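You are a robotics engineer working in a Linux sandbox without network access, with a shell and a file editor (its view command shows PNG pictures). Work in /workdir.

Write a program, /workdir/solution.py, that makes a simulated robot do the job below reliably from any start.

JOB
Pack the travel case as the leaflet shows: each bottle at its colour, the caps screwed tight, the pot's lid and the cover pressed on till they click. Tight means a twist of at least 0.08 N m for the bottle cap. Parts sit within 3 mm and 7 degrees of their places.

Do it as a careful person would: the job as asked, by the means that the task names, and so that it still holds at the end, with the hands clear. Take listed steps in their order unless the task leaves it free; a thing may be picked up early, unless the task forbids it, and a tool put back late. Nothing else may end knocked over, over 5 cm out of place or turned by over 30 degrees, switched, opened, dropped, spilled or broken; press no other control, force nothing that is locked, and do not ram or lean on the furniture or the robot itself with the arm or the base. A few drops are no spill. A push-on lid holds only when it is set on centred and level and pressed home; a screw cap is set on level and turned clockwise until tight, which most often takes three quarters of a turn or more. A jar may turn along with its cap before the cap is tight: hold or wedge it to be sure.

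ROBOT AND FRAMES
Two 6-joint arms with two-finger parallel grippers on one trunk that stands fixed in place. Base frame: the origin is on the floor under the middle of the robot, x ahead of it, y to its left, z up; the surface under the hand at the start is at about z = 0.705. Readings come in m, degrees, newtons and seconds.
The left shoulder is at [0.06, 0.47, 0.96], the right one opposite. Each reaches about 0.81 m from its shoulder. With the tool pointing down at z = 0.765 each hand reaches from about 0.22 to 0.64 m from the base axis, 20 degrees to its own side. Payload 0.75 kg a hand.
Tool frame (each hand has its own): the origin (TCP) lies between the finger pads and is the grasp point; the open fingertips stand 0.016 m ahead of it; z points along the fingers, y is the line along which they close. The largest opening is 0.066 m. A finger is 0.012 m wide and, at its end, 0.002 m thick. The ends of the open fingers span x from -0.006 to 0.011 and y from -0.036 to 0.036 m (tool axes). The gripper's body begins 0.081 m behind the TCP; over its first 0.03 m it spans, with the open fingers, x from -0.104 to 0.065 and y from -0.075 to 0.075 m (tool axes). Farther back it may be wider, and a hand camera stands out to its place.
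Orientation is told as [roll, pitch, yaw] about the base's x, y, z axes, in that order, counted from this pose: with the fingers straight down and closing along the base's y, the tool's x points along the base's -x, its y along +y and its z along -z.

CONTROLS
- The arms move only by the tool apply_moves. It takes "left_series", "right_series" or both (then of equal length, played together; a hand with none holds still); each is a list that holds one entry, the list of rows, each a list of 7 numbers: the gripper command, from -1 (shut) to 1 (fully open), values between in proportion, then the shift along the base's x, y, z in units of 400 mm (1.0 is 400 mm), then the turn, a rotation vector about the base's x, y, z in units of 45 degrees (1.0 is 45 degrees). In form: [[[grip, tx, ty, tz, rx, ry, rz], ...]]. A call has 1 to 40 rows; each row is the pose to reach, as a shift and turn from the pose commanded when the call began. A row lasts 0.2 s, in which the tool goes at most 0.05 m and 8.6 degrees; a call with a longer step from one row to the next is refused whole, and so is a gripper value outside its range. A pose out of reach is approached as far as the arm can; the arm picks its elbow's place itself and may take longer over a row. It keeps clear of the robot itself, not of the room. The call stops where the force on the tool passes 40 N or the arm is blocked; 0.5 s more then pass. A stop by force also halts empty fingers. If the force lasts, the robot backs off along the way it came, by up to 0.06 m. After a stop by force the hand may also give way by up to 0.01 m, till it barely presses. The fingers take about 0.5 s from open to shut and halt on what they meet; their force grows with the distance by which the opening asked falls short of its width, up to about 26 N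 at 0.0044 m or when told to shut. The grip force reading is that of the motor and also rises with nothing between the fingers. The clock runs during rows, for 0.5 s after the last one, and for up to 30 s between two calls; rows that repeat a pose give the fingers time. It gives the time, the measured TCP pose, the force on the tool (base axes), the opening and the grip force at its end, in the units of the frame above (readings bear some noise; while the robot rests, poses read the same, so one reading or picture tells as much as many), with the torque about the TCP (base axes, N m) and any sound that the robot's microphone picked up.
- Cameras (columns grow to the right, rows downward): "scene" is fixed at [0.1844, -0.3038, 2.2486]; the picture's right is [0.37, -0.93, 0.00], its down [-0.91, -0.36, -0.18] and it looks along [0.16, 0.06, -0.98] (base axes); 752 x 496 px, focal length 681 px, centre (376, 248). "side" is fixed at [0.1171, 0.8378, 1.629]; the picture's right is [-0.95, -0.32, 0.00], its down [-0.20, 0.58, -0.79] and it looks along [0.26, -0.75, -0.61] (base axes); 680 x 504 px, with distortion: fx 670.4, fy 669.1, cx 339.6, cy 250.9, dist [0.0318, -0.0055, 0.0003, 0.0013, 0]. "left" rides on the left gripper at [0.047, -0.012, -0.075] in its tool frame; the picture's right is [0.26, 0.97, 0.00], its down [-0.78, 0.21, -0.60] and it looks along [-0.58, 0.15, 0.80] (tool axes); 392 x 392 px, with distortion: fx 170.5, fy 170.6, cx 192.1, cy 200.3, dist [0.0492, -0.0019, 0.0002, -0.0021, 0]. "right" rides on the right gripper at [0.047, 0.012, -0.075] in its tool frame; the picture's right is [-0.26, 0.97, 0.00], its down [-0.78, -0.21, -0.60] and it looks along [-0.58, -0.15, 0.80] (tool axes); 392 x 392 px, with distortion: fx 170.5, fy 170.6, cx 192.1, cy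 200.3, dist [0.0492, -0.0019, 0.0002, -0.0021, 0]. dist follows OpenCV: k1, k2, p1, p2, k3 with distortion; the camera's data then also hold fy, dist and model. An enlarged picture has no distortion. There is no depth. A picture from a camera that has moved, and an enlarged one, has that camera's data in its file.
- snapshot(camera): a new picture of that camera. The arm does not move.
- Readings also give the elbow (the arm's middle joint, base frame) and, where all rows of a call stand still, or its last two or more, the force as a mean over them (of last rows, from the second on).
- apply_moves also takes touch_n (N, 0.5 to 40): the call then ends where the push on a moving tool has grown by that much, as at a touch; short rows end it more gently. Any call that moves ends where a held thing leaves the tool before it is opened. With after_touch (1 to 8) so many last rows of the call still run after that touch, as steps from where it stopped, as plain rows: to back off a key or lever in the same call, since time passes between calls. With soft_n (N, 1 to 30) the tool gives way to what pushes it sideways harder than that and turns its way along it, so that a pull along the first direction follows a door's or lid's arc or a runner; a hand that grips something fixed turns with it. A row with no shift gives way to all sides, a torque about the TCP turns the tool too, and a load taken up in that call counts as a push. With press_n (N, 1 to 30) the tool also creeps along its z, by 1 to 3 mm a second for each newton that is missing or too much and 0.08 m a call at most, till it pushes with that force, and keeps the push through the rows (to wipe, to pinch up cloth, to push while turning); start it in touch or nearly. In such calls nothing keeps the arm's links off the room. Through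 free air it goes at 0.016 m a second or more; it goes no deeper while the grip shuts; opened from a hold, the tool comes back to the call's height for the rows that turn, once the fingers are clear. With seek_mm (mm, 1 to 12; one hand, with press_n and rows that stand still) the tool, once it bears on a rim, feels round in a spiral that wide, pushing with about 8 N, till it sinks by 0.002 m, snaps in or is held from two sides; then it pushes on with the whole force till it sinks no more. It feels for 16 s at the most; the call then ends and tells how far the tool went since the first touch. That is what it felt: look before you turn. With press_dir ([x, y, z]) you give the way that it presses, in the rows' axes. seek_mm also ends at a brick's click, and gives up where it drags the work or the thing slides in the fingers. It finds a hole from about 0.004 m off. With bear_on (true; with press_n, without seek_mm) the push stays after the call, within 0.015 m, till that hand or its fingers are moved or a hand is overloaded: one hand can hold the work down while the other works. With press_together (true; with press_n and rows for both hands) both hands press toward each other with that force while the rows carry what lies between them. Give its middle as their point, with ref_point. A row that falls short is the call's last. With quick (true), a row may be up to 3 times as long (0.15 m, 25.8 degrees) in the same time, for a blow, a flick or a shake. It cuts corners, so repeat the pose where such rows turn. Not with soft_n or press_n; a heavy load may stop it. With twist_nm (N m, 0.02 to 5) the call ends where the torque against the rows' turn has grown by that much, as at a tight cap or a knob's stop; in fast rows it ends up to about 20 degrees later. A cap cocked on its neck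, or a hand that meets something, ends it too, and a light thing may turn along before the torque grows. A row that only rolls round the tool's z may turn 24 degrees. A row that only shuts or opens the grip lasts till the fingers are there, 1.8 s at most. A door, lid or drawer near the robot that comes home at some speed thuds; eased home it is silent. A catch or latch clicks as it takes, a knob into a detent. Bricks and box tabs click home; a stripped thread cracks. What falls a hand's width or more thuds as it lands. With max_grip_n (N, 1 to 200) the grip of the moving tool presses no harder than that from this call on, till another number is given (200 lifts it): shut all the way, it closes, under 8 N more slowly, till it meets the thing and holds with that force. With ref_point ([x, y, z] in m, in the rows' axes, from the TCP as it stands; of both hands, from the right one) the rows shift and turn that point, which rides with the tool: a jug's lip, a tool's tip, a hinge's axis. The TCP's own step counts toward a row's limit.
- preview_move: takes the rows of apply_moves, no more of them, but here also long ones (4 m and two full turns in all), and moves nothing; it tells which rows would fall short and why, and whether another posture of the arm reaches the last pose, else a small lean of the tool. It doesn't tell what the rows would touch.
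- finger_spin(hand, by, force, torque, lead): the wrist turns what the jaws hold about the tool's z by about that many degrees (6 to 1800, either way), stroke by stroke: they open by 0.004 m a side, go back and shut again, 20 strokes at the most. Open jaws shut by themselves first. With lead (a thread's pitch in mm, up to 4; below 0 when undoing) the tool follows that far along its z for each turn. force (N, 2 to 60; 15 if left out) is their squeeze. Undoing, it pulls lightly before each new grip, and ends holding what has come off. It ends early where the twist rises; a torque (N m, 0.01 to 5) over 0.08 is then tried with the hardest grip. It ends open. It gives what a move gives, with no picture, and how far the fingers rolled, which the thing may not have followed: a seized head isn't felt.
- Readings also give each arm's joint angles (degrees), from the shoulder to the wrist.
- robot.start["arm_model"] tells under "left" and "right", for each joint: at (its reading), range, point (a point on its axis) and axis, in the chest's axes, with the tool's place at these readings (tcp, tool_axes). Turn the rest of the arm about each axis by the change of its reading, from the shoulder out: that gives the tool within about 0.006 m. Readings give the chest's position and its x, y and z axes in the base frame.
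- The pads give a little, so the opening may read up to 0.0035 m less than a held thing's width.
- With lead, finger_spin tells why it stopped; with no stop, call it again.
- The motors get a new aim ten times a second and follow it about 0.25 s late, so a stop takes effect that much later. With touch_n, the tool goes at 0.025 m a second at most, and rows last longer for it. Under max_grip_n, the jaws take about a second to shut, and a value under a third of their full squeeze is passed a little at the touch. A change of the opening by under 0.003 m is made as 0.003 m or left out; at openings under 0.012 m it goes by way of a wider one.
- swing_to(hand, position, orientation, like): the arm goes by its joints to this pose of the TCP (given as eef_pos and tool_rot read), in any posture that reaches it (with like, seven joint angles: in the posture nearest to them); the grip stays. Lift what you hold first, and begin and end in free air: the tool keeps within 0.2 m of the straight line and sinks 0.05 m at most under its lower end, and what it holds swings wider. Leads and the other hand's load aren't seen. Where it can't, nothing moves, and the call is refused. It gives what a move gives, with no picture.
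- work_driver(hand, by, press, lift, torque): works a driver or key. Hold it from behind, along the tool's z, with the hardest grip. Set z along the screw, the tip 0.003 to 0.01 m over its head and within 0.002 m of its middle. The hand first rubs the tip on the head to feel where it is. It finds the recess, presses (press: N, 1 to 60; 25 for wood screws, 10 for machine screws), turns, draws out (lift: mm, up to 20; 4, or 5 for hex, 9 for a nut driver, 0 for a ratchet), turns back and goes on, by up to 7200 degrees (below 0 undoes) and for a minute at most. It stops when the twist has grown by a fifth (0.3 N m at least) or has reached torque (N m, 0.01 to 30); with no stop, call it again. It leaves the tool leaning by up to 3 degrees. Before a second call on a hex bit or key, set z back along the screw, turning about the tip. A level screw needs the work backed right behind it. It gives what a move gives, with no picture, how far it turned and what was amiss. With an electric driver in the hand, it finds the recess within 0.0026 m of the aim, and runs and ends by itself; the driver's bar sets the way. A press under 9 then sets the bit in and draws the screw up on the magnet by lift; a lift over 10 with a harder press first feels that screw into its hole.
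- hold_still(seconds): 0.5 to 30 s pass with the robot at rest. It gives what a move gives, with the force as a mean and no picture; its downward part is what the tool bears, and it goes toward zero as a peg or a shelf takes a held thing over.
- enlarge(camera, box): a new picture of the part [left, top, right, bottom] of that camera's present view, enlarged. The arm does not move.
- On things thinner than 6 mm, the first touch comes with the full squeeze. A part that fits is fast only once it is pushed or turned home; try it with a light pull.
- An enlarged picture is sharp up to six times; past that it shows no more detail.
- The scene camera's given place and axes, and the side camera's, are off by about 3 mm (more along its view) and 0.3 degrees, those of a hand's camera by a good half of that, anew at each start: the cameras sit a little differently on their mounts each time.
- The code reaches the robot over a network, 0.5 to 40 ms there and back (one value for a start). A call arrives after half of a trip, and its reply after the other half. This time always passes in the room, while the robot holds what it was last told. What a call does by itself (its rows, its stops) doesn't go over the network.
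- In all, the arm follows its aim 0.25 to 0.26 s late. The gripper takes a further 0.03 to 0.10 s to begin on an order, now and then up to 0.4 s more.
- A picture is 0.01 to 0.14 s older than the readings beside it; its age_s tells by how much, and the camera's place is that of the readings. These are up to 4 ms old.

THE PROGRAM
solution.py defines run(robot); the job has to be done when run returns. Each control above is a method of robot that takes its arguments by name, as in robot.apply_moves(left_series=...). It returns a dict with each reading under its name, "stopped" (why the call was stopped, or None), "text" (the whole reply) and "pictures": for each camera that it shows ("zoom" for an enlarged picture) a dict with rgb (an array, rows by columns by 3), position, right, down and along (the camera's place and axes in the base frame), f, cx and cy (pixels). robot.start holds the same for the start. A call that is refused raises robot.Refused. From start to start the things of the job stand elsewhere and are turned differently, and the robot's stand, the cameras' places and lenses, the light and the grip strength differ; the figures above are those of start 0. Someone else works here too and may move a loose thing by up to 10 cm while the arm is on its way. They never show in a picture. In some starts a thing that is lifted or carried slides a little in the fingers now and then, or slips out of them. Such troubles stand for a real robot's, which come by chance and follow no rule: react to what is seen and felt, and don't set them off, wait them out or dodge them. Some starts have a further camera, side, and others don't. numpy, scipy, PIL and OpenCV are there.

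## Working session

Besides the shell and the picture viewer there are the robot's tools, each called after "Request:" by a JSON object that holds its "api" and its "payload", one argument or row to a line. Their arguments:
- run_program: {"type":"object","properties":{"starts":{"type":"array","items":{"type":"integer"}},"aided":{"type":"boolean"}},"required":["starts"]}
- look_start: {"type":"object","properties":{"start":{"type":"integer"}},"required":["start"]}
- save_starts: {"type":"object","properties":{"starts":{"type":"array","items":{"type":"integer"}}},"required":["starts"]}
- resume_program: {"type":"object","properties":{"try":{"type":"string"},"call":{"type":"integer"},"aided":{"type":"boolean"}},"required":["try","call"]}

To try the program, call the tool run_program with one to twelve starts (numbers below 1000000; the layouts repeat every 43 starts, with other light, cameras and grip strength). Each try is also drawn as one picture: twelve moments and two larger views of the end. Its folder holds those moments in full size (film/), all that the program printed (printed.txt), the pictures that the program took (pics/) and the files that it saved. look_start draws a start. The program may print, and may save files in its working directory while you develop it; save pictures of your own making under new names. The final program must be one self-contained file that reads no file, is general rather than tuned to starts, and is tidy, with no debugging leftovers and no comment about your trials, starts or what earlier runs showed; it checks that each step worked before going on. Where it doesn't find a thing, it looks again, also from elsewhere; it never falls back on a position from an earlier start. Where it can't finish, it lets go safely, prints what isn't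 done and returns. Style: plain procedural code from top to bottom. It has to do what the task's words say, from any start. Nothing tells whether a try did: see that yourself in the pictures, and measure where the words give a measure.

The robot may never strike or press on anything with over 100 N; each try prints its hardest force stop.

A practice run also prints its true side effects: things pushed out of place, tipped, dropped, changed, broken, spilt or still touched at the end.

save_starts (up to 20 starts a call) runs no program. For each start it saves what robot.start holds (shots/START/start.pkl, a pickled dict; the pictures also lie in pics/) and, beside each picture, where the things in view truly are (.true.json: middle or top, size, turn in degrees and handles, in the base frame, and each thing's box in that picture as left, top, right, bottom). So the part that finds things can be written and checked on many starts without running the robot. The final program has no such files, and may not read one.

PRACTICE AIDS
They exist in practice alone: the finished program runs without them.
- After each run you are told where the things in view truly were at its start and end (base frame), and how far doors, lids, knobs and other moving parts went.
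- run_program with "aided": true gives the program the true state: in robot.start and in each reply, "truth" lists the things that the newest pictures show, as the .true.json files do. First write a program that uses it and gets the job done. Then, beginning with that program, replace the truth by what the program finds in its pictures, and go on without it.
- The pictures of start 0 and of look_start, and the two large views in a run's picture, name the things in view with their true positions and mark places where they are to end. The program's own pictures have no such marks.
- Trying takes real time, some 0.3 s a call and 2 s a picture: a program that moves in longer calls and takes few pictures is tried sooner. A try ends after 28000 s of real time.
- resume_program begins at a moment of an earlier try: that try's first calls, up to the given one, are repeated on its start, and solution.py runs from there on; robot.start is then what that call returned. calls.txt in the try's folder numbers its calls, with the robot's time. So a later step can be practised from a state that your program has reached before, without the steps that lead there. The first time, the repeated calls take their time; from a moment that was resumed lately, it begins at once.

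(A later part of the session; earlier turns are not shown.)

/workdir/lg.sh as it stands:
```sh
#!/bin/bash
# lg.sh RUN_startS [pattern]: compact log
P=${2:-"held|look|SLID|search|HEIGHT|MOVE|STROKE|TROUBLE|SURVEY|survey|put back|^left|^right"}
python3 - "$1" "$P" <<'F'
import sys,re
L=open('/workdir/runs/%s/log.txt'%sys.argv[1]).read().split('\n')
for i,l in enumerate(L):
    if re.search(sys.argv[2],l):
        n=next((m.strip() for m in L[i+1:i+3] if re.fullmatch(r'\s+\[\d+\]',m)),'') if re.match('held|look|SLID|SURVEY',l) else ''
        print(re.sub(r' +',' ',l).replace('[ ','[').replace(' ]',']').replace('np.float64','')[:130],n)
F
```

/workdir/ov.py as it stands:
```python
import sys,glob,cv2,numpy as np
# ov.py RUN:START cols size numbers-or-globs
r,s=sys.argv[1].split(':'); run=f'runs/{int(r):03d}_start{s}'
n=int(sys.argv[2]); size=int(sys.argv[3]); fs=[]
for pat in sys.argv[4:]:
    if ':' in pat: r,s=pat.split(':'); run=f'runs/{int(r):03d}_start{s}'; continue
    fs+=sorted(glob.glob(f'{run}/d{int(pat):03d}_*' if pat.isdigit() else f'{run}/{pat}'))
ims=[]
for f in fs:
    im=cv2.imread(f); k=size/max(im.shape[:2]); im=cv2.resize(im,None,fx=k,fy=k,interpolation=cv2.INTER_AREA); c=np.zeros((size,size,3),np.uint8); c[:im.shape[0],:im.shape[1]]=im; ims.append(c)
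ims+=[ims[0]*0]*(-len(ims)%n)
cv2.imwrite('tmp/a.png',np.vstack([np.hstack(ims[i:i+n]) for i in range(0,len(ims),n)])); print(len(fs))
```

```bash
cd /workdir; ./lg.sh 048_start106 | grep -B22 -A8 'has not stayed' | cut -c1-150; grep -B14 'has not stayed' runs/048_start106/log.txt | cut -c1-130 | grep -E '^ [a-z]'
```

```text
held cap [-0.3 0. -0.] [-0.7 -0.3 0.] 1.00 [101]
STROKE 1 5 h1.0 False 0 -150 drop3.2 
held cap [0.1 -0.1 -0.2] [0.4 -0.2 -0.] 1.00 [102]
held cap [-0.3 -0. -0.6] [-0.2 -0.1 -0.] 1.00 [103]
STROKE 2 13 h-0.6 False 0 -150 drop2.6 
held cap [0.3 -0.1 -0.3] [0.4 -0.1 0.] 1.00 [104]
held cap [-1.4 -0. -3.1] [0.5 0.5 -0.] 0.98 [105]
STROKE 3 16 h-1.5 False 0 -150 drop4.4 
held cap [0.6 -0.1 -1.3] [0.7 0.5 0.] 1.00 [106]
held cap [-0.4 -0.1 -2.] [-0.1 0.3 -0.] 0.97 [107]
STROKE 4 20 h-1.3 False 0 -150 drop3.7 
held cap [-0.9 -0.1 -1.4] [1.3 -0. 0.] 1.00 [108]
held cap [0. -0.2 -0.6] [2. -0.2 0.1] 1.00 [109]
STROKE 5 8 h-0.6 False 3.5 -47 drop1.2 
held cap [-1.2 -0.1 -0.9] [1.5 -0.3 0.] 1.00 [110]
held cap [1.8 -0. -0.1] [-0.2 0.8 0.] 0.74 [111]
SLID [2.8 0. -1.6] [1.1 1.9 0.] 1.00 [111]
STROKE 6 8 h1.0 True 5 -47 drop0.9 
look case [13.1 -12.7 -0.4] [0. -0. -3.2] 0.35 [113]
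look green cap [1.9 0.3 0.] [-0. 0. 0.] 0.04 [114]
look case [12.5 -12.7 -0.2] [0. -0. -3.2] 0.36 [115]
look green cap [-0.1 0. -0.] [-0. -0. 0.] 0.01 [116]
TROUBLE the green cap has not stayed in its place 
 survey case 0.70 [-22. 4.4 0.1] 
SURVEY ['green bottle'] [117]
TROUBLE no way was found to the next thing 
SURVEY ['green bottle'] [118]
TROUBLE no way was found to the next thing 
SURVEY ['green bottle'] [119]
TROUBLE no way was found to the next thing 
SURVEY ['green bottle'] [120]
 open      t1115 z94.9 [ 0.2 -0.1  0.1] [-0.  0. -0.] Fz0 Mz0.03 w33.0 
```

```bash
cd /workdir && for d in runs/048_*; do echo -n "${d#*start}: "; grep -E '^STROKE' $d/log.txt | awk '{if($2==0)printf " |"; if($3!=5) printf " %s%s%s:%s", $3, ($6>0?"w":""), ($5=="True"?"T":""), substr($8,5)}'; echo; done; grep -h '^cling' runs/048_*/log.txt | tr -d "[]',"| awk '{s=$4;c=$5; if($6>$4){s=$6;c=$7}; n[$2]++; if(c>2||c<-3||s<0.45) print; } END{for(k in n) print k,n[k]}'; grep -l -i crack runs/048_*/log.txt
```

```text
106:  | 13:4.6 16:3.0 20:6.7 8w:1.6 8wT:0.2 | 13:3.1 16:2.1 20:5.1 8wT:0.3 | 13:2.6 16:4.4 20:3.7 8w:1.2 8wT:0.9
107:  | 13:3.3 16T:1.3 20T:5.5 | 13T:2.8 16T:1.2 20T:2.8 | 13:2.7 16:5.7 20T:6.5
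108:  | 13:4.6 16T:0.7 20:5.4 | 13T:1.9 16T:0.8 20T:1.2 | 13:2.3 16T:0.9 20T:4.6
109:  | 13:2.2 16T:0.8 20T:3.5 | 13:2.3 16T:0.2 20T:3.7 | 13T:2.2 16T:0.5 20T:4.1
110:  | 13T:5.0 16T:2.9 20T:5.5 | 13T:4.2 16:4.8 20T:6.8 | 13T:2.5 16T:4.3 20T:0.9
111:  | 13:6.1 16T:2.9 20T:5.0 | 13:6.8 16:7.7 8wT:1.6 | 13:4.5 16:9.8 8wT:2.5
112:  | 13:2.5 16:2.8 20:6.4 8w:1.0 8wT:1.5 | 13:2.8 16:3.8 20:3.1 8w:0.9 8w:1.9 | 13:2.7 16:3.8 20:3.9 8w:1.0 8w:1.4
113:  | 13T:2.1 16T:1.0 20T:3.1 | 13:2.6 16T:1.0 20:7.4 | 13:3.0 16T:2.5 20:3.7
114:  | 13:2.1 16:1.6 20:2.7 8wT:0.7 | 13:2.5 16:1.4 20T:0.5 | 13:2.5 16T:0.7 20T:2.7
115:  | 13:7.3 8wT:2.5 | 13:5.5 16:7.9 8w:3.2 8w:3.3 | 13:5.9 16T:7.7 8w:4.4 8wT:3.2
117:  | 13T:1.9 16T:0.5 20T:2.8 | 13:2.3 16T:0.4 20T:2.9 | 13T:3.2 16T:1.0 20T:4.4
118:  | 13T:2.1 16T:1.1 20T:0.7 | 13T:1.4 16T:1.0 20T:1.1 | 13:3.9 16T:0.5 20T:1.0
cling bottle 11.5 0.50 -3.3 0.43 -0.5
cling cap 13.9 1.00 2.3 0.20 16.3
cling cap 12.0 0.02 -0.1 0.00 12.0
cling bottle 14.5 0.53 -4.5 0.53 -2.7
cling cap 11.2 0.16 -0.1 0.35 12.2
cling cap 12.2 0.24 7.2 0.40 14.5
cling cap 14.4 0.11 5.5 0.43 19.1
cling cap 15.7 0.13 9.3 0.45 19.1
cling cap 15.4 0.16 4.9 0.44 19.1
cling cap 15.8 0.14 1.8 0.43 19.4
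cling bottle 15.5 0.92 2.9 0.93 2.9
cling bottle 17.6 0.41 -1.2 0.37 0.6
cling bottle 12.7 0.33 -2.8 0.29 10.2
cling cap 9.7 0.20 -0.3 0.30 14.5
cling pot 12.3 0.37 5.2 0.41 12.7
cling pot 12.2 0.32 5.9 0.29 8.7
cling bottle 12.4 0.60 -4.4 0.56 -2.8
cap 56
lid 11
pot 13
bottle 41
```

```bash
cd /workdir && grep -A24 'has not stayed' runs/048_start106/log.txt | cut -c1-130; grep -n -A1 -E '^cling' runs/048_*/log.txt | tr -d "[]'," | paste - - - | awk '{s=$4;c=$5; if($6>$4){s=$6;c=$7}; if(s<0.47) print $1,$2,$3,$4,$5,$6,$7,$9}' | sed 's/runs.048_start//; s/.log.txt//'
```

```text
TROUBLE the green cap has not stayed in its place
   survey case 0.70 [-22.    4.4   0.1]
SURVEY ['green bottle']
   [117]
   guess bottle 0.29 0.23 [ 366.9 -125.4  749.7] 1.0
   guess bottle 0.23 -0.08 [ 354.7 -142.   727. ] 0.0
   guess bottle 0.13 -0.08 [382.7 -79.  727. ] 0.0
   guess bottle 1.00 0.48 [ 359.5 -105.5  757. ] 1.0
   guess bottle 1.00 0.50 [ 357.7 -103.7  750.1] 1.0
   guess bottle 1.00 0.46 [ 357.6 -103.5  750. ] 1.0
   guess bottle 0.28 0.25 [ 368.6 -126.3  750.3] 1.0
   guess bottle 0.22 -0.08 [ 358.  -143.5  727. ] 0.0
   guess bottle 0.21 -0.08 [ 319.5 -122.5  727. ] 0.0
   guess bottle 0.19 -0.06 [ 361.8 -139.9  727. ] -0.0
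   guess bottle 0.15 -0.08 [382.5 -80.5 727. ] 0.0
   guess bottle 1.00 0.48 [ 359.6 -105.5  757. ] 1.0
   guess bottle 1.00 0.50 [ 357.7 -103.7  750.1] 1.0
   guess bottle 1.00 0.48 [ 357.6 -103.6  750. ] 1.0
   guess bottle 0.28 0.10 [ 348.1 -125.6  749.9] 1.0
   guess bottle 0.22 -0.08 [385.2 -82.5 727. ] 0.0
   guess bottle 0.20 -0.07 [ 342.7 -131.   727. ] -0.0
   guess bottle 0.16 -0.06 [ 346.1 -138.3  727. ] 0.0
   guess bottle 0.32 0.19 [346.4 -85.7 750. ] 1.0
   guess bottle 0.16 -0.08 [378.2 -80.  727. ] 0.0
   guess bottle 0.15 -0.08 [392.2 -87.  727. ] 0.0
106:183:cling bottle 12.8 0.46 -2.1 0.45 -1.3 26
107:266:cling bottle 12.0 0.46 -1.4 0.43 0.1 20
108:452:cling cap 12.0 0.02 -0.1 0.00 12.0 77
112:269:cling cap 11.2 0.16 -0.1 0.35 12.2 48
112:363:cling cap 12.2 0.24 7.2 0.40 14.5 71
112:481:cling cap 14.4 0.11 5.5 0.43 19.1 100
112:484:cling cap 15.7 0.13 9.3 0.45 19.1 101
112:487:cling cap 15.4 0.16 4.9 0.44 19.1 102
112:490:cling cap 15.8 0.14 1.8 0.43 19.4 103
114:106:cling bottle 17.6 0.41 -1.2 0.37 0.6 7
115:203:cling bottle 12.7 0.33 -2.8 0.29 10.2 29
115:472:cling cap 9.7 0.20 -0.3 0.30 14.5 93
117:473:cling pot 12.3 0.37 5.2 0.41 12.7 100
117:476:cling pot 12.2 0.32 5.9 0.29 8.7 101
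```

```bash
cd /workdir && python3 ov.py 048:112 4 380 47 48 49 50 99 100 101 103 && cp tmp/a.png tmp/b.png && python3 ov.py 048:117 4 380 99 100 101 102 && cp tmp/a.png tmp/c.png; python3 ov.py 048:106 4 380 110 111 112 113 114 117; sed -n 462,496p runs/048_start112/log.txt | grep -v '^   \[' | cut -c1-120; sed -n 466,482p runs/048_start117/log.txt | grep -v '^   \[' | cut -c1-120
```

```text
8
4
6
 back      t1014 z93.8 [0.6 0.8 1.5] [ 0.4 -0.4  0.2] Fz2 Mz-0.01 w31.4 
 shut      t1016 z93.7 [0.9 1.1 1.7] [ 0.5 -0.5  0.2] Fz3 Mz0.03 w23.2 
held cap [-1.1 -0.1 -1. ] [ 0.2 -0.4  0. ] 1.00
 push      t1018 z93.1 [ 0.   1.7 -1.4] [ 0.4 -0.2 -0.1] Fz15 Mz-0.08 w23.3 
 t90/0.86  t1023 z92.7 [-0.5  3.1 -1. ] [ 0.5 -0.  -1. ] Fz14 Mz0.08 w23.4 
held cap [ 0.4  0.  -1.1] [-0.3  0.5 -0. ] 1.00
STROKE 5 8 h0.0 False 3.5 17 drop1.0
 back      t1034 z95.3 [1.1 1.  1.6] [ 0.1 -0.1 -0.2] Fz0 Mz0.01 w31.4 
 shut      t1036 z95.4 [0.8 0.6 1.5] [ 0.1 -0.  -0.3] Fz1 Mz0.00 w23.8 
held cap [-1.9  0.  -0.2] [-0.9 -0.8 -0. ] 1.00
 push      t1038 z94.6 [ 0.9  2.8 -1.2] [ 0.5 -0.  -0.6] Fz15 Mz-0.03 w23.8 
 t91/0.46  t1042 z94.1 [-1.4  4.4 -0.6] [ 0.6  0.4 -0.9] Fz13 Mz0.05 w22.9 
held cap [-0.9  0.  -1.3] [ 0.7  0.2 -0. ] 1.00
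STROKE 6 8 h0.9 False 5 17 drop1.4
 open      t1045 z94.5 [-1.1  1.7 -0.4] [-0.   0.5 -0.1] Fz-3 Mz0.07 w31.9 
cling cap 14.4 ['0.11 5.5', '0.43 19.1']
 open      t1050 z85.6 [-0.4  2.6  2.5] [0.2 0.1 0.3] Fz2 Mz-0.03 w34.9 
cling cap 15.7 ['0.13 9.3', '0.45 19.1']
 open      t1055 z82.7 [-0.4  1.9  2.4] [ 0.2 -0.   0.1] Fz1 Mz-0.02 w37.9 
cling cap 15.4 ['0.16 4.9', '0.44 19.1']
 open      t1060 z80.8 [-0.8  1.8  1.2] [0.  0.1 0.1] Fz2 Mz0.00 w40.9 
cling cap 15.8 ['0.14 1.8', '0.43 19.4']
look case [ -2.6 -11.3   0.3] [-0.  -0.  -1.2] 0.75
look green cap [-1.2  0.1 -0.2] [-0. -0.  0.] 1.00
   survey pot 0.77 [-0.3 -5.5  0.2]
 low5      t897 z53.1 [-0.5  0.5 -0.1] [-0.2  0.3 -0.1] Fz3 Mz0.08 w36.4 
 low0      t899 z52.0 [-0.9  1.8 -4.1] [0.4 0.3 0.2] Fz8 Mz0.15 w36.4 
held pot [ 3.3  0.3 -1.3] [-0.6  0.2  0.5] 0.25
HEIGHT pot [0. 0. 0.] 0.0 -1.9 [ 1.  -2.2]
STATE inserted pot 657
 open      t902 z52.5 [-0.5  0.6 -0.5] [-0.1  0.3  0.2] Fz-4 Mz-0.04 w45.4 
cling pot 12.3 ['0.37 5.2', '0.41 12.7']
 open      t908 z49.7 [-1.2  3.2 -3.3] [0.4 0.6 0.3] Fz5 Mz-0.02 w48.4 
cling pot 12.2 ['0.32 5.9', '0.29 8.7']
look case [ 0.4 -1.1 -0.8] [-0.   0.  -0.8] 0.77
look pot [-0.4 -0.4 -0.2] [ 0. -0. -0.] 0.98
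SURVEY []
```

View /workdir/tmp/b.png

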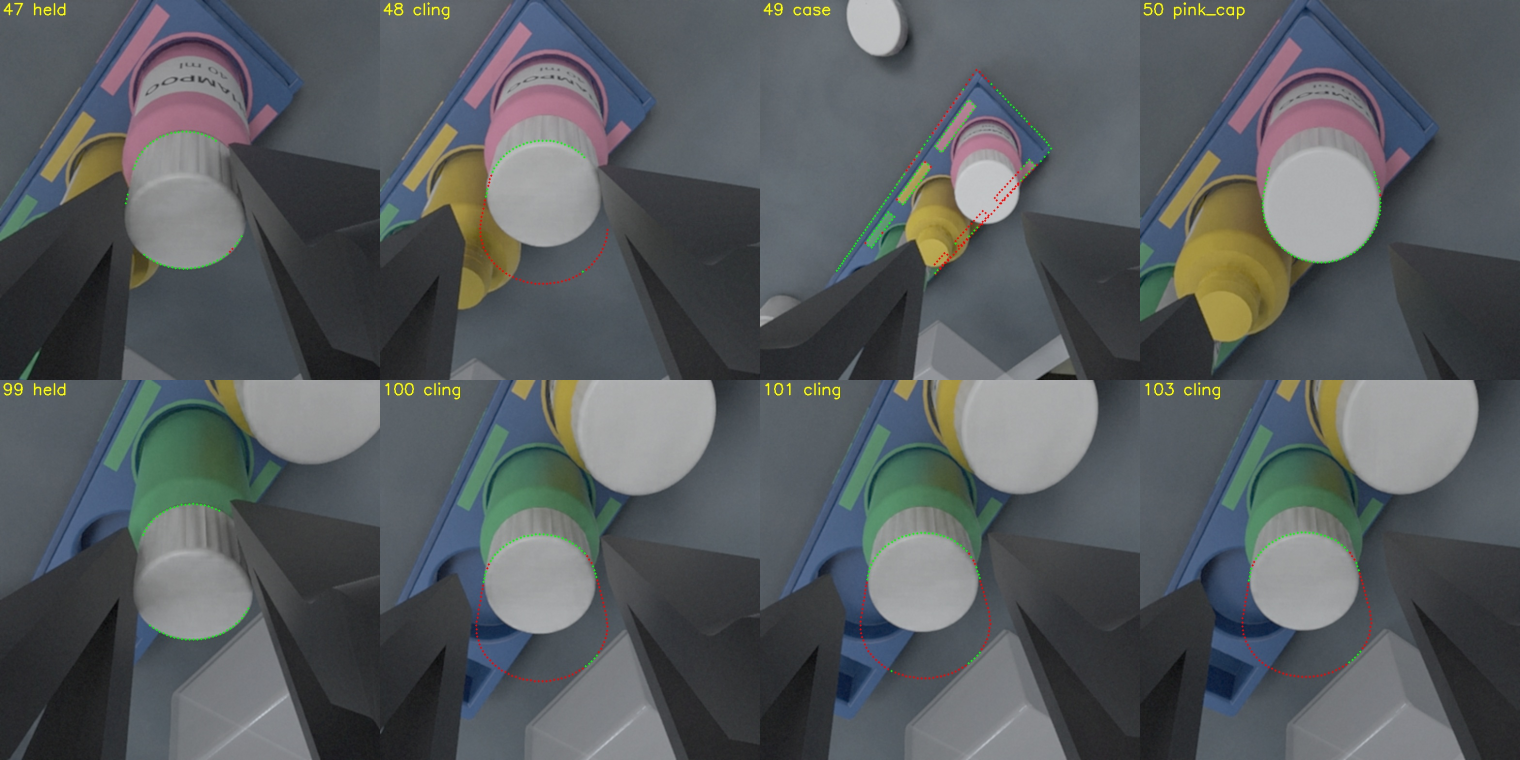

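View /workdir/tmp/c.png

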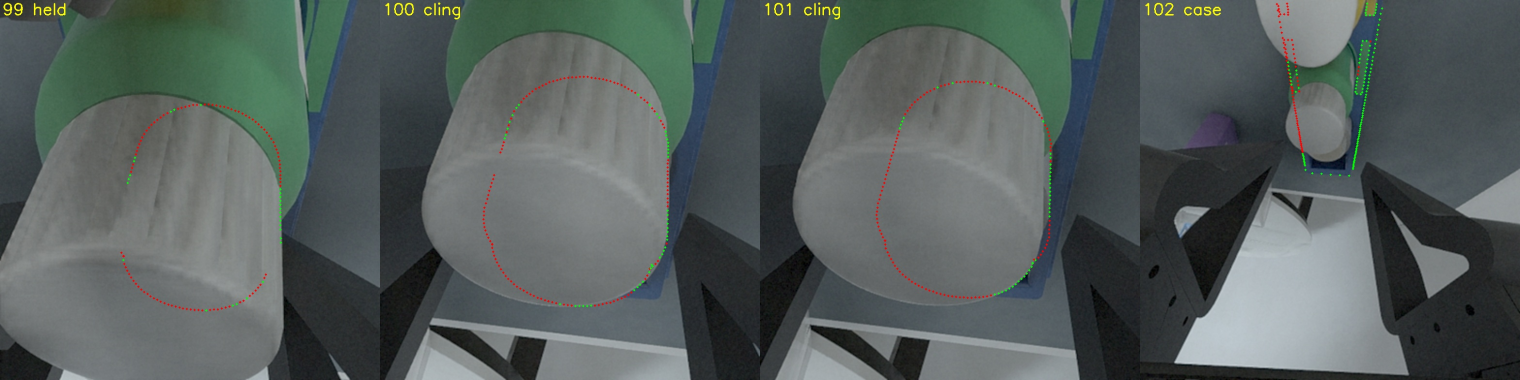

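View /workdir/tmp/a.png

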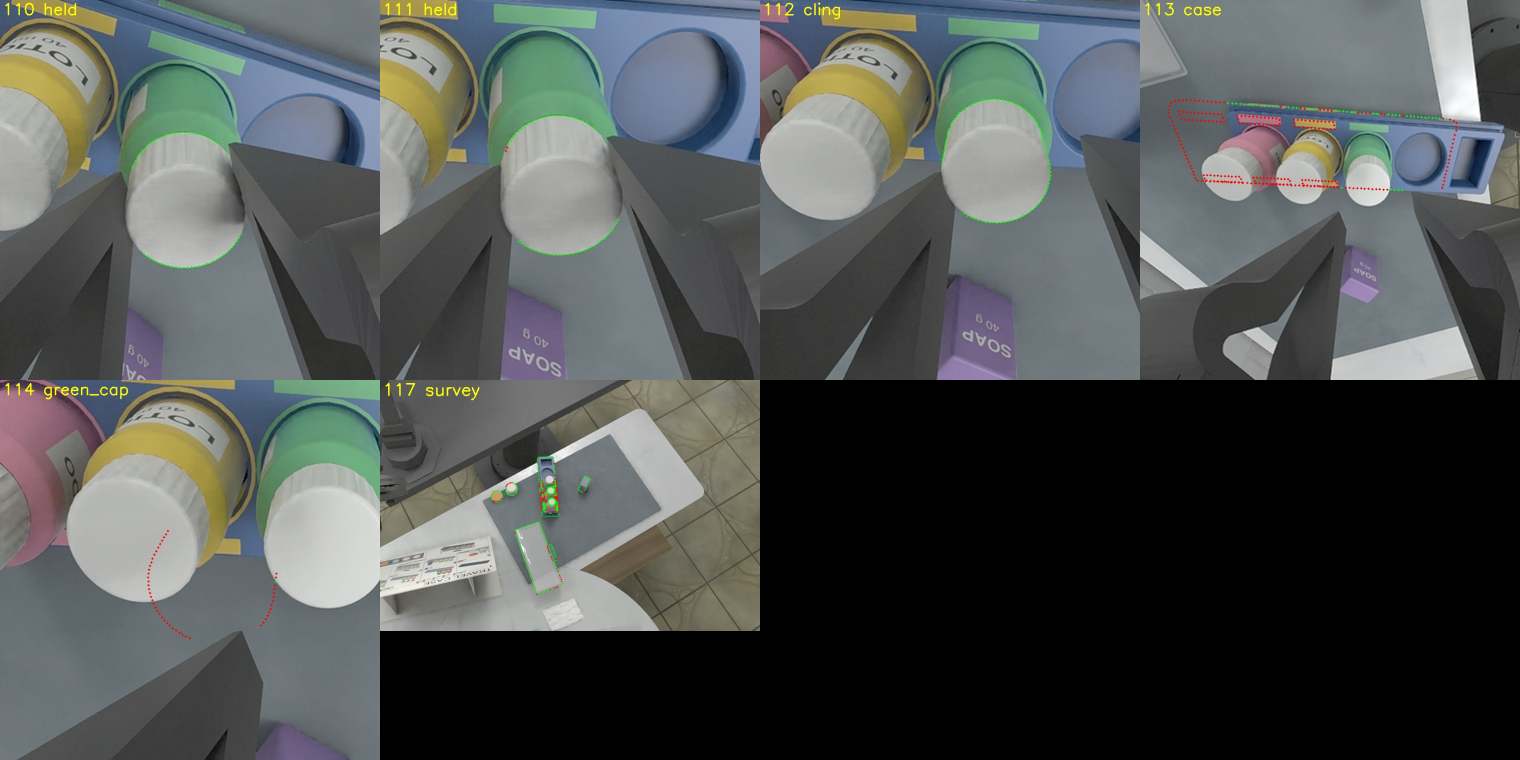

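```bash
cd /workdir && grep -n 'MOVE green cap' runs/048_start106/log.txt; awk '/MOVE green cap/{n++} n>=1' runs/048_start106/log.txt | grep -v '^   \[' | grep -v -E '^ (low|offer|at|lifted)' | sed -n '1,200p' | grep -B70 -m1 'has not stayed' | cut -c1-120 | tail -62; for d in runs/048_*; do echo -n "${d#*start}: "; grep -A3 -E '^cling cap' $d/log.txt | grep 'look case' | awk '{$1="";$2=""; printf "%s |", $0}' | sed 's/\[-\?0\. *-\?0\. */[/g' | cut -c1-200; echo; done
```

```text
438:MOVE green cap left False 0.025 t863
458:MOVE green cap right True 0.025 t903
 shut      t922 z24.1 [-1.5 -2.6 -1.1] [-0.4  0.2 -0.1] Fz4 Mz0.01 w23.2 
held cap [ 0.2 -0.1 -1.2] [0.7 0.3 0. ] 1.00
held cap [ 0.1 -0.  -0.1] [ 0.  -0.1 -0. ] 0.98
look case [-1.2 -0.4 -0.2] [-0.  -0.   0.3] 0.79
look green bottle [ 1.  -0.1 -0.6] [0. 0. 0.] 0.96
held cap [ 0.1 -0.  -0.1] [-0.3 -0.1  0. ] 1.00
HEIGHT green cap [0. 0. 0.] 0.0 5.9 [-0.1 -0.8]
STATE inserted green cap 676
 push      t951 z99.6 [-0.5 -0.7 -1.9] [-0.3 -0.  -0. ] Fz10 Mz-0.08 w23.2 
 t144/0.70 t960 z97.3 [ 0.3 -0.1  0.4] [-0.1 -0.2 -0.5] Fz8 Mz0.07 w23.2 
held cap [-0. -0. -0.] [-0.3 -0.1 -0. ] 1.00
STROKE 0 5 h3.6 False 0 -150 drop2.4
 back      t972 z100.5 [-0.1  0.5 -0.5] [ 0.1 -0.  -0.1] Fz-3 Mz-0.02 w31.2 
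 shut      t973 z100.4 [ 1.1  0.9 -0.4] [ 0.1 -0.4 -0.2] Fz-0 Mz-0.02 w23.6 
held cap [-0.3 -0.1 -0.7] [ 0.5 -0.   0. ] 1.00
 push      t976 z99.9 [ 0.1  0.9 -1.5] [-0.1 -0.3 -0.3] Fz10 Mz0.02 w23.6 
 t144/0.50 t985 z97.1 [1.  0.8 1.2] [-0.1 -0.4 -0.1] Fz6 Mz-0.06 w23.6 
held cap [-0.3  0.  -0. ] [-0.7 -0.3  0. ] 1.00
STROKE 1 5 h1.0 False 0 -150 drop3.2
 back      t997 z98.2 [ 0.1  0.  -0.9] [-0.  -0.2 -0.1] Fz-3 Mz-0.03 w30.6 
 shut      t999 z98.4 [ 0.1  0.2 -1.1] [-0.  -0.2 -0. ] Fz0 Mz-0.05 w23.9 
held cap [ 0.1 -0.1 -0.2] [ 0.4 -0.2 -0. ] 1.00
 push      t1001 z97.8 [ 0.1  0.1 -1.4] [-0.3 -0.3  0.2] Fz18 Mz0.03 w23.9 
 t144/0.80 t1012 z95.8 [0.9 0.4 0.6] [-0.6 -0.7  0.1] Fz15 Mz0.09 w23.9 
held cap [-0.3 -0.  -0.6] [-0.2 -0.1 -0. ] 1.00
STROKE 2 13 h-0.6 False 0 -150 drop2.6
 back      t1028 z95.2 [-0.3 -0.1  0.6] [-0.4  0.1  0.1] Fz-3 Mz0.00 w30.9 
 shut      t1029 z95.3 [-0.4  0.3  0.5] [-0.3  0.1  0.1] Fz-0 Mz-0.02 w23.9 
held cap [ 0.3 -0.1 -0.3] [ 0.4 -0.1  0. ] 1.00
 push      t1032 z94.9 [ 0.2  0.1 -1.6] [-0.7 -0.4  0.5] Fz24 Mz-0.04 w24.0 
 t144/1.00 t1048 z90.9 [1.3 0.7 2.4] [-0.8 -0.7  0.1] Fz15 Mz0.05 w23.2 
held cap [-1.4 -0.  -3.1] [ 0.5  0.5 -0. ] 0.98
STROKE 3 16 h-1.5 False 0 -150 drop4.4
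 back      t1061 z94.2 [ 0.3 -0.2  0.7] [ 0.1 -0.  -0.1] Fz-6 Mz0.01 w31.2 
 shut      t1062 z94.7 [ 0.1 -0.5  0.1] [ 0.   0.  -0.1] Fz1 Mz0.02 w23.4 
held cap [ 0.6 -0.1 -1.3] [0.7 0.5 0. ] 1.00
 push      t1065 z93.0 [ 0.8 -0.7 -0.3] [-0.6 -0.5  0.4] Fz24 Mz0.07 w23.5 
 t143/1.10 t1075 z91.1 [1.2 0.4 1.7] [-0.7 -0.8 -0.1] Fz19 Mz0.10 w23.4 
held cap [-0.4 -0.1 -2. ] [-0.1  0.3 -0. ] 0.97
STROKE 4 20 h-1.3 False 0 -150 drop3.7
 back      t1089 z95.9 [-0.   0.2 -0.8] [-0.1 -0.1  0. ] Fz-3 Mz-0.02 w31.4 
 shut      t1090 z95.8 [ 0.2  0.8 -0.7] [-0.1 -0.1 -0. ] Fz0 Mz-0.01 w23.9 
held cap [-0.9 -0.1 -1.4] [ 1.3 -0.   0. ] 1.00
 push      t1093 z95.5 [ 3.5 -3.4 -1.7] [-1.1 -0.9  0.9] Fz14 Mz-0.04 w24.2 
 t27/0.65  t1098 z94.6 [ 6.7 -3.6 -0.8] [-0.8 -1.2  0. ] Fz12 Mz0.14 w24.0 
held cap [ 0.  -0.2 -0.6] [ 2.  -0.2  0.1] 1.00
STROKE 5 8 h-0.6 False 3.5 -47 drop1.2
 back      t1107 z95.8 [ 0.2  0.2 -0.2] [ 0.2  0.  -0.1] Fz-4 Mz-0.01 w31.5 
 shut      t1108 z95.9 [ 0.6  0.2 -0.4] [ 0.2 -0.1 -0.2] Fz-0 Mz0.02 w24.1 
held cap [-1.2 -0.1 -0.9] [ 1.5 -0.3  0. ] 1.00
 push      t1111 z95.3 [11.  -9.4 -1.4] [-1.3 -1.6  1. ] Fz15 Mz0.00 w24.4 
 t-32/0.00 t1112 z95.0 [0. 0. 0.] [0. 0. 0.] Fz-0 Mz0.00 w24.0 {'stopped': 'stopped in row 3 (right hand): the torque gr
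held cap [ 1.8 -0.  -0.1] [-0.2  0.8  0. ] 0.74
SLID [ 2.8  0.  -1.6] [1.1 1.9 0. ] 1.00
STROKE 6 8 h1.0 True 5 -47 drop0.9
 open      t1115 z94.9 [ 0.2 -0.1  0.1] [-0.  0. -0.] Fz0 Mz0.03 w33.0 
cling cap 9.6 ['0.19 0.4', '1.00 -0.4']
look case [ 13.1 -12.7  -0.4] [ 0.  -0.  -3.2] 0.35
look green cap [1.9 0.3 0. ] [-0.  0.  0.] 0.04
look case [ 12.5 -12.7  -0.2] [ 0.  -0.  -3.2] 0.36
look green cap [-0.1  0.  -0. ] [-0. -0.  0.] 0.01
TROUBLE the green cap has not stayed in its place
106:   [-14.2 8. -0. ] [-2.9] 0.79 |  [-6.6 1.6 0.1] [-1.5] 0.80 |  [ 13.1 -12.7 -0.4] [ 0. -0. -3.2] 0.35 |

107:   [-0.7 -2.6 0.3] [0.7] 0.88 |  [-0.9 -1.1 0.2] [-0.1] 0.85 |  [-1.6 4. 0.5] [ 0. 0. -0.3] 0.86 |

108:   [-2.6 1.8 0.9] [ 0. -0. -1.7] 0.75 |  [-1.4 0.8 0.5] [ 0. -0. -0.] 0.78 |  [ 0.3 -0.3 -0.2] [ 0. -0. -0.7] 0.82 |

109:   [-0.4 -0.1 0.5] [ 0. -0. -0.6] 0.88 |  [-1.2 -1.3 -0.2] [-0.1] 0.84 |  [ 0.3 0.5 -0.3] [0.] 0.84 |

110:   [-2. 1.1 -0. ] [-0.8] 0.77 |  [ 0.1 -2.4 0.8] [ 0. -0. -0.1] 0.74 |  [-1.9 -1.7 0.2] [ 0. 0. -0.2] 0.77 |

111:   [-2. 0.8 0.1] [ 0. -0. 0.6] 0.64 |  [-0.7 1. 0.1] [-0.4] 0.78 |  [-3. 1.1 0.4] [-0.7] 0.75 |

112:   [-4.6 -8.8 -0.1] [0.4] 0.78 |  [-2.9 -8.3 0.1] [-0.2] 0.78 |  [ -2.6 -11.3 0.3] [-1.2] 0.75 |

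113:   [-1.9 0.2 0.6] [ 0. -0. 0.3] 0.77 |  [-4.9 -0.9 -0.3] [ 0. -0. -0.1] 0.71 |  [-2.8 -1.1 0.4] [ 0. -0. -0.7] 0.68 |

114:   [-4.2 3.7 -0.3] [-0.3] 0.75 |  [-2. 2.3 0.2] [ 0. -0. -0.2] 0.63 |  [-1.1 2.2 0.1] [-0.4] 0.78 |

115:   [-1.1 -3.1 -0.3] [0.7] 0.77 |  [ 5.7 -18.3 -0.1] [ 0. -0. -4.2] 0.75 |  [ 8.8 -18. -0.1] [ 0. -0. -2.1] 0.79 |

117:   [-1. 0.5 -0.1] [ 0. -0. -0.7] 0.72 |  [-1.1 0.2 0.9] [-0.4] 0.82 |  [-1.1 0.2 -0.3] [-0.] 0.77 |

118:   [-0.1 -0.3 0.3] [ 0. -0. -0.1] 0.66 |  [-0.6 -0.2 -0.2] [ 0. -0. 0.1] 0.67 |  [-0.6 0.1 -0.1] [ 0. -0. -0.2] 0.67 |
```

```bash
cd /workdir && ./lg.sh 048_start107 | grep -v -E '^(held|STROKE|HEIGHT|look case|cling)' | grep -B4 -A14 'not where it was' | cut -c1-150; ./lg.sh 048_start107 | grep -B7 -A5 'stopped on' | cut -c1-330; grep -A3 HALT runs/048_*/log.txt | grep HALT | cut -c1-420;  ./lg.sh 048_start108 | grep -B5 -A6 TROUBLE | cut -c1-130
```

```text
SURVEY ['green cap'] [84]
MOVE green cap right False 0.025 t962 
look green cap [0. 0. 0.] [0. 0. 0.] 0.00 [85]
searched green cap None 
TROUBLE the green cap is not where it was 
SURVEY ['green cap'] [86]
TROUBLE no way was found to the next thing 
SURVEY ['green cap'] [87]
TROUBLE no way was found to the next thing 
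SURVEY ['green cap'] [88]
TROUBLE no way was found to the next thing 
SURVEY ['green cap'] [89]
MOVE green cap left True 0.025 t1186 
look green cap [-1.1 -0.1 -2.4] [-3.4 2.8 -0.8] 0.86 [90]
look green bottle [-0.2 0.9 -0.4] [0. 0. 0.] 1.00 [94]
SLID [-0.1 -0. -5.] [-0.2 0.6 -0.] 0.99 [102]
SLID [2.2 -0. -6.9] [0.1 1.8 -0.] 1.00 [104]
look green cap [0.1 0.1 0.1] [0. 0. 0.] 1.00 [107]
SURVEY [] [108]
look case [0.1 0.2 -0.6] [0. 0. 0.3] 0.74 [144]
look soap [0.7 -0.4 -0.3] [0. -0. -0.8] 0.99 [145]
SURVEY [] [146]
MOVE cover right False 0.014 t1658 
look cover [-1.4 1.4 -0.6] [0. -0. -0.1] 1.00 [147]
held cover [0.4 0. 1.1] [7.3 -1.4 -1.4] 0.43 [148]
HALT 23 [54.9 38.5 75.6 10.1 52.1 -28.1] [25.7 48.9 55.9 16.5 69.2 -66.] ['stopped in row 1 (right hand): the held thing left the  
TROUBLE the right arm was stopped on its way 
SURVEY ['cover'] [149]
MOVE cover right False 0.014 t1694 
look cover [-1.4 1.2 -0.1] [0. -0. -0.2] 0.97 [150]
held cover [-0.3 -0.1 1.2] [-0.5 0.5 -0.3] 0.96 [151]
held cover [1.1 0.1 2.3] [0.2 -0.7 0.2] 0.98 [152]
runs/048_start107/log.txt:HALT 23 [ 54.9  38.5  75.6  10.1  52.1 -28.1] [ 25.7  48.9  55.9  16.5  69.2 -66. ] ['stopped in row 1 (right hand): the held thing left the tool; the commanded pose is now the measured one']
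held cap [-0.3 -0. 1.3] [-0.1 -0.1 -0.1] 1.00 [72]
held cap [0.4 0. -0.4] [-0.1 0.1 -0.] 0.92 [73]
SURVEY [] [75]
MOVE green cap left True 0.025 t781 
look green cap [-0.9 0.9 0.3] [0. -0. -0.] 1.00 [76]
TROUBLE the cap is not in the fingers as it should be 
SURVEY ['green cap'] [78]
MOVE green cap left True 0.025 t806 
look green cap [-0.7 -0.8 0.1] [-0. -0. 0.] 1.00 [79]
held cap [0.7 0. -1.6] [0.3 0.7 0.] 1.00 [80]
held cap [0.2 -0. -0.5] [0.8 0.1 -0.] 1.00 [81]
look case [0.4 -0.4 0.1] [-0. -0. -0.2] 0.75 [82]
```

```bash
cd /workdir && ls && ls src && wc -l src/* && cat build.sh final.sh ed.py
```

```text
__pycache__
bak
build.sh
conv.py
core.py
dev.py
dv.py
ed.py
final.sh
fitshape.py
lg.sh
mock.py
mont2.py
old
ov.py
pics
raw.py
runs
shots
solution.py
src
start0
t1.py
tab2.py
tang.py
tcase.py
tcov.py
tcov2.py
tcov3.py
tleaf.py
tmp
top.py
tplan.py
tru.py
ts.sh
tsee.py
tsurvey.py
ttw.py
why.py
a_arm.py
b_shapes.py
c_vision.py
e_route.py
f_calib.py
g_find.py
h_plan.py
i_handle.py
w_main.py
x_dev.py
x_exp.py
x_flip.py
x_mosaic.py
x_res.py
  207 src/a_arm.py
  165 src/b_shapes.py
  233 src/c_vision.py
  174 src/e_route.py
   92 src/f_calib.py
  308 src/g_find.py
  230 src/h_plan.py
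  403 src/i_handle.py
  111 src/w_main.py
   52 src/x_dev.py
   33 src/x_exp.py
   24 src/x_flip.py
   15 src/x_mosaic.py
    8 src/x_res.py
 2055 total
#!/bin/bash
# usage: build.sh [extra parts]  -> solution.py
cd /workdir; cat $(ls src/[a-w]_*.py) $(for f in "$@"; do echo src/$f.py; done) > solution.py; python3 -m py_compile solution.py
cat $(ls src/[a-w]_*.py) > core.py
#!/bin/bash
# builds the stripped solution.py
cd /workdir; python3 - <<'F'
import glob,re
parts=[]
for f in sorted(glob.glob('src/[a-w]_*.py')):
    parts.append('\n'.join(l for l in open(f).read().split('\n') if not l.rstrip().endswith('#D')).strip('\n'))
s=re.sub(r'\n{4,}','\n\n\n','\n\n\n'.join(parts))+'\n'
open('solution.py','w').write(s)
F
python3 -m py_compile solution.py; grep -nE '\b(log|dump|state|save_state)\(' solution.py | grep -v 'np\.log'; awk 'length>120{print FILENAME": "FNR": "length}' solution.py; wc -l solution.py
def sub(f,a,b,n=1):
    f='/workdir/src/'+f+'.py'; s=open(f).read(); assert a in s,(f,a); open(f,'w').write(s.replace(a,b) if n==0 else s.replace(a,b,n))
def swap(f,first,nxt,new):
    """replaces from `first` up to `nxt` (None: end of file)"""
    f='/workdir/src/'+f+'.py'; s=open(f).read(); a=s.index(first); b=len(s) if nxt is None else s.index(nxt,a+1); open(f,'w').write(s[:a]+new+s[b:])
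```

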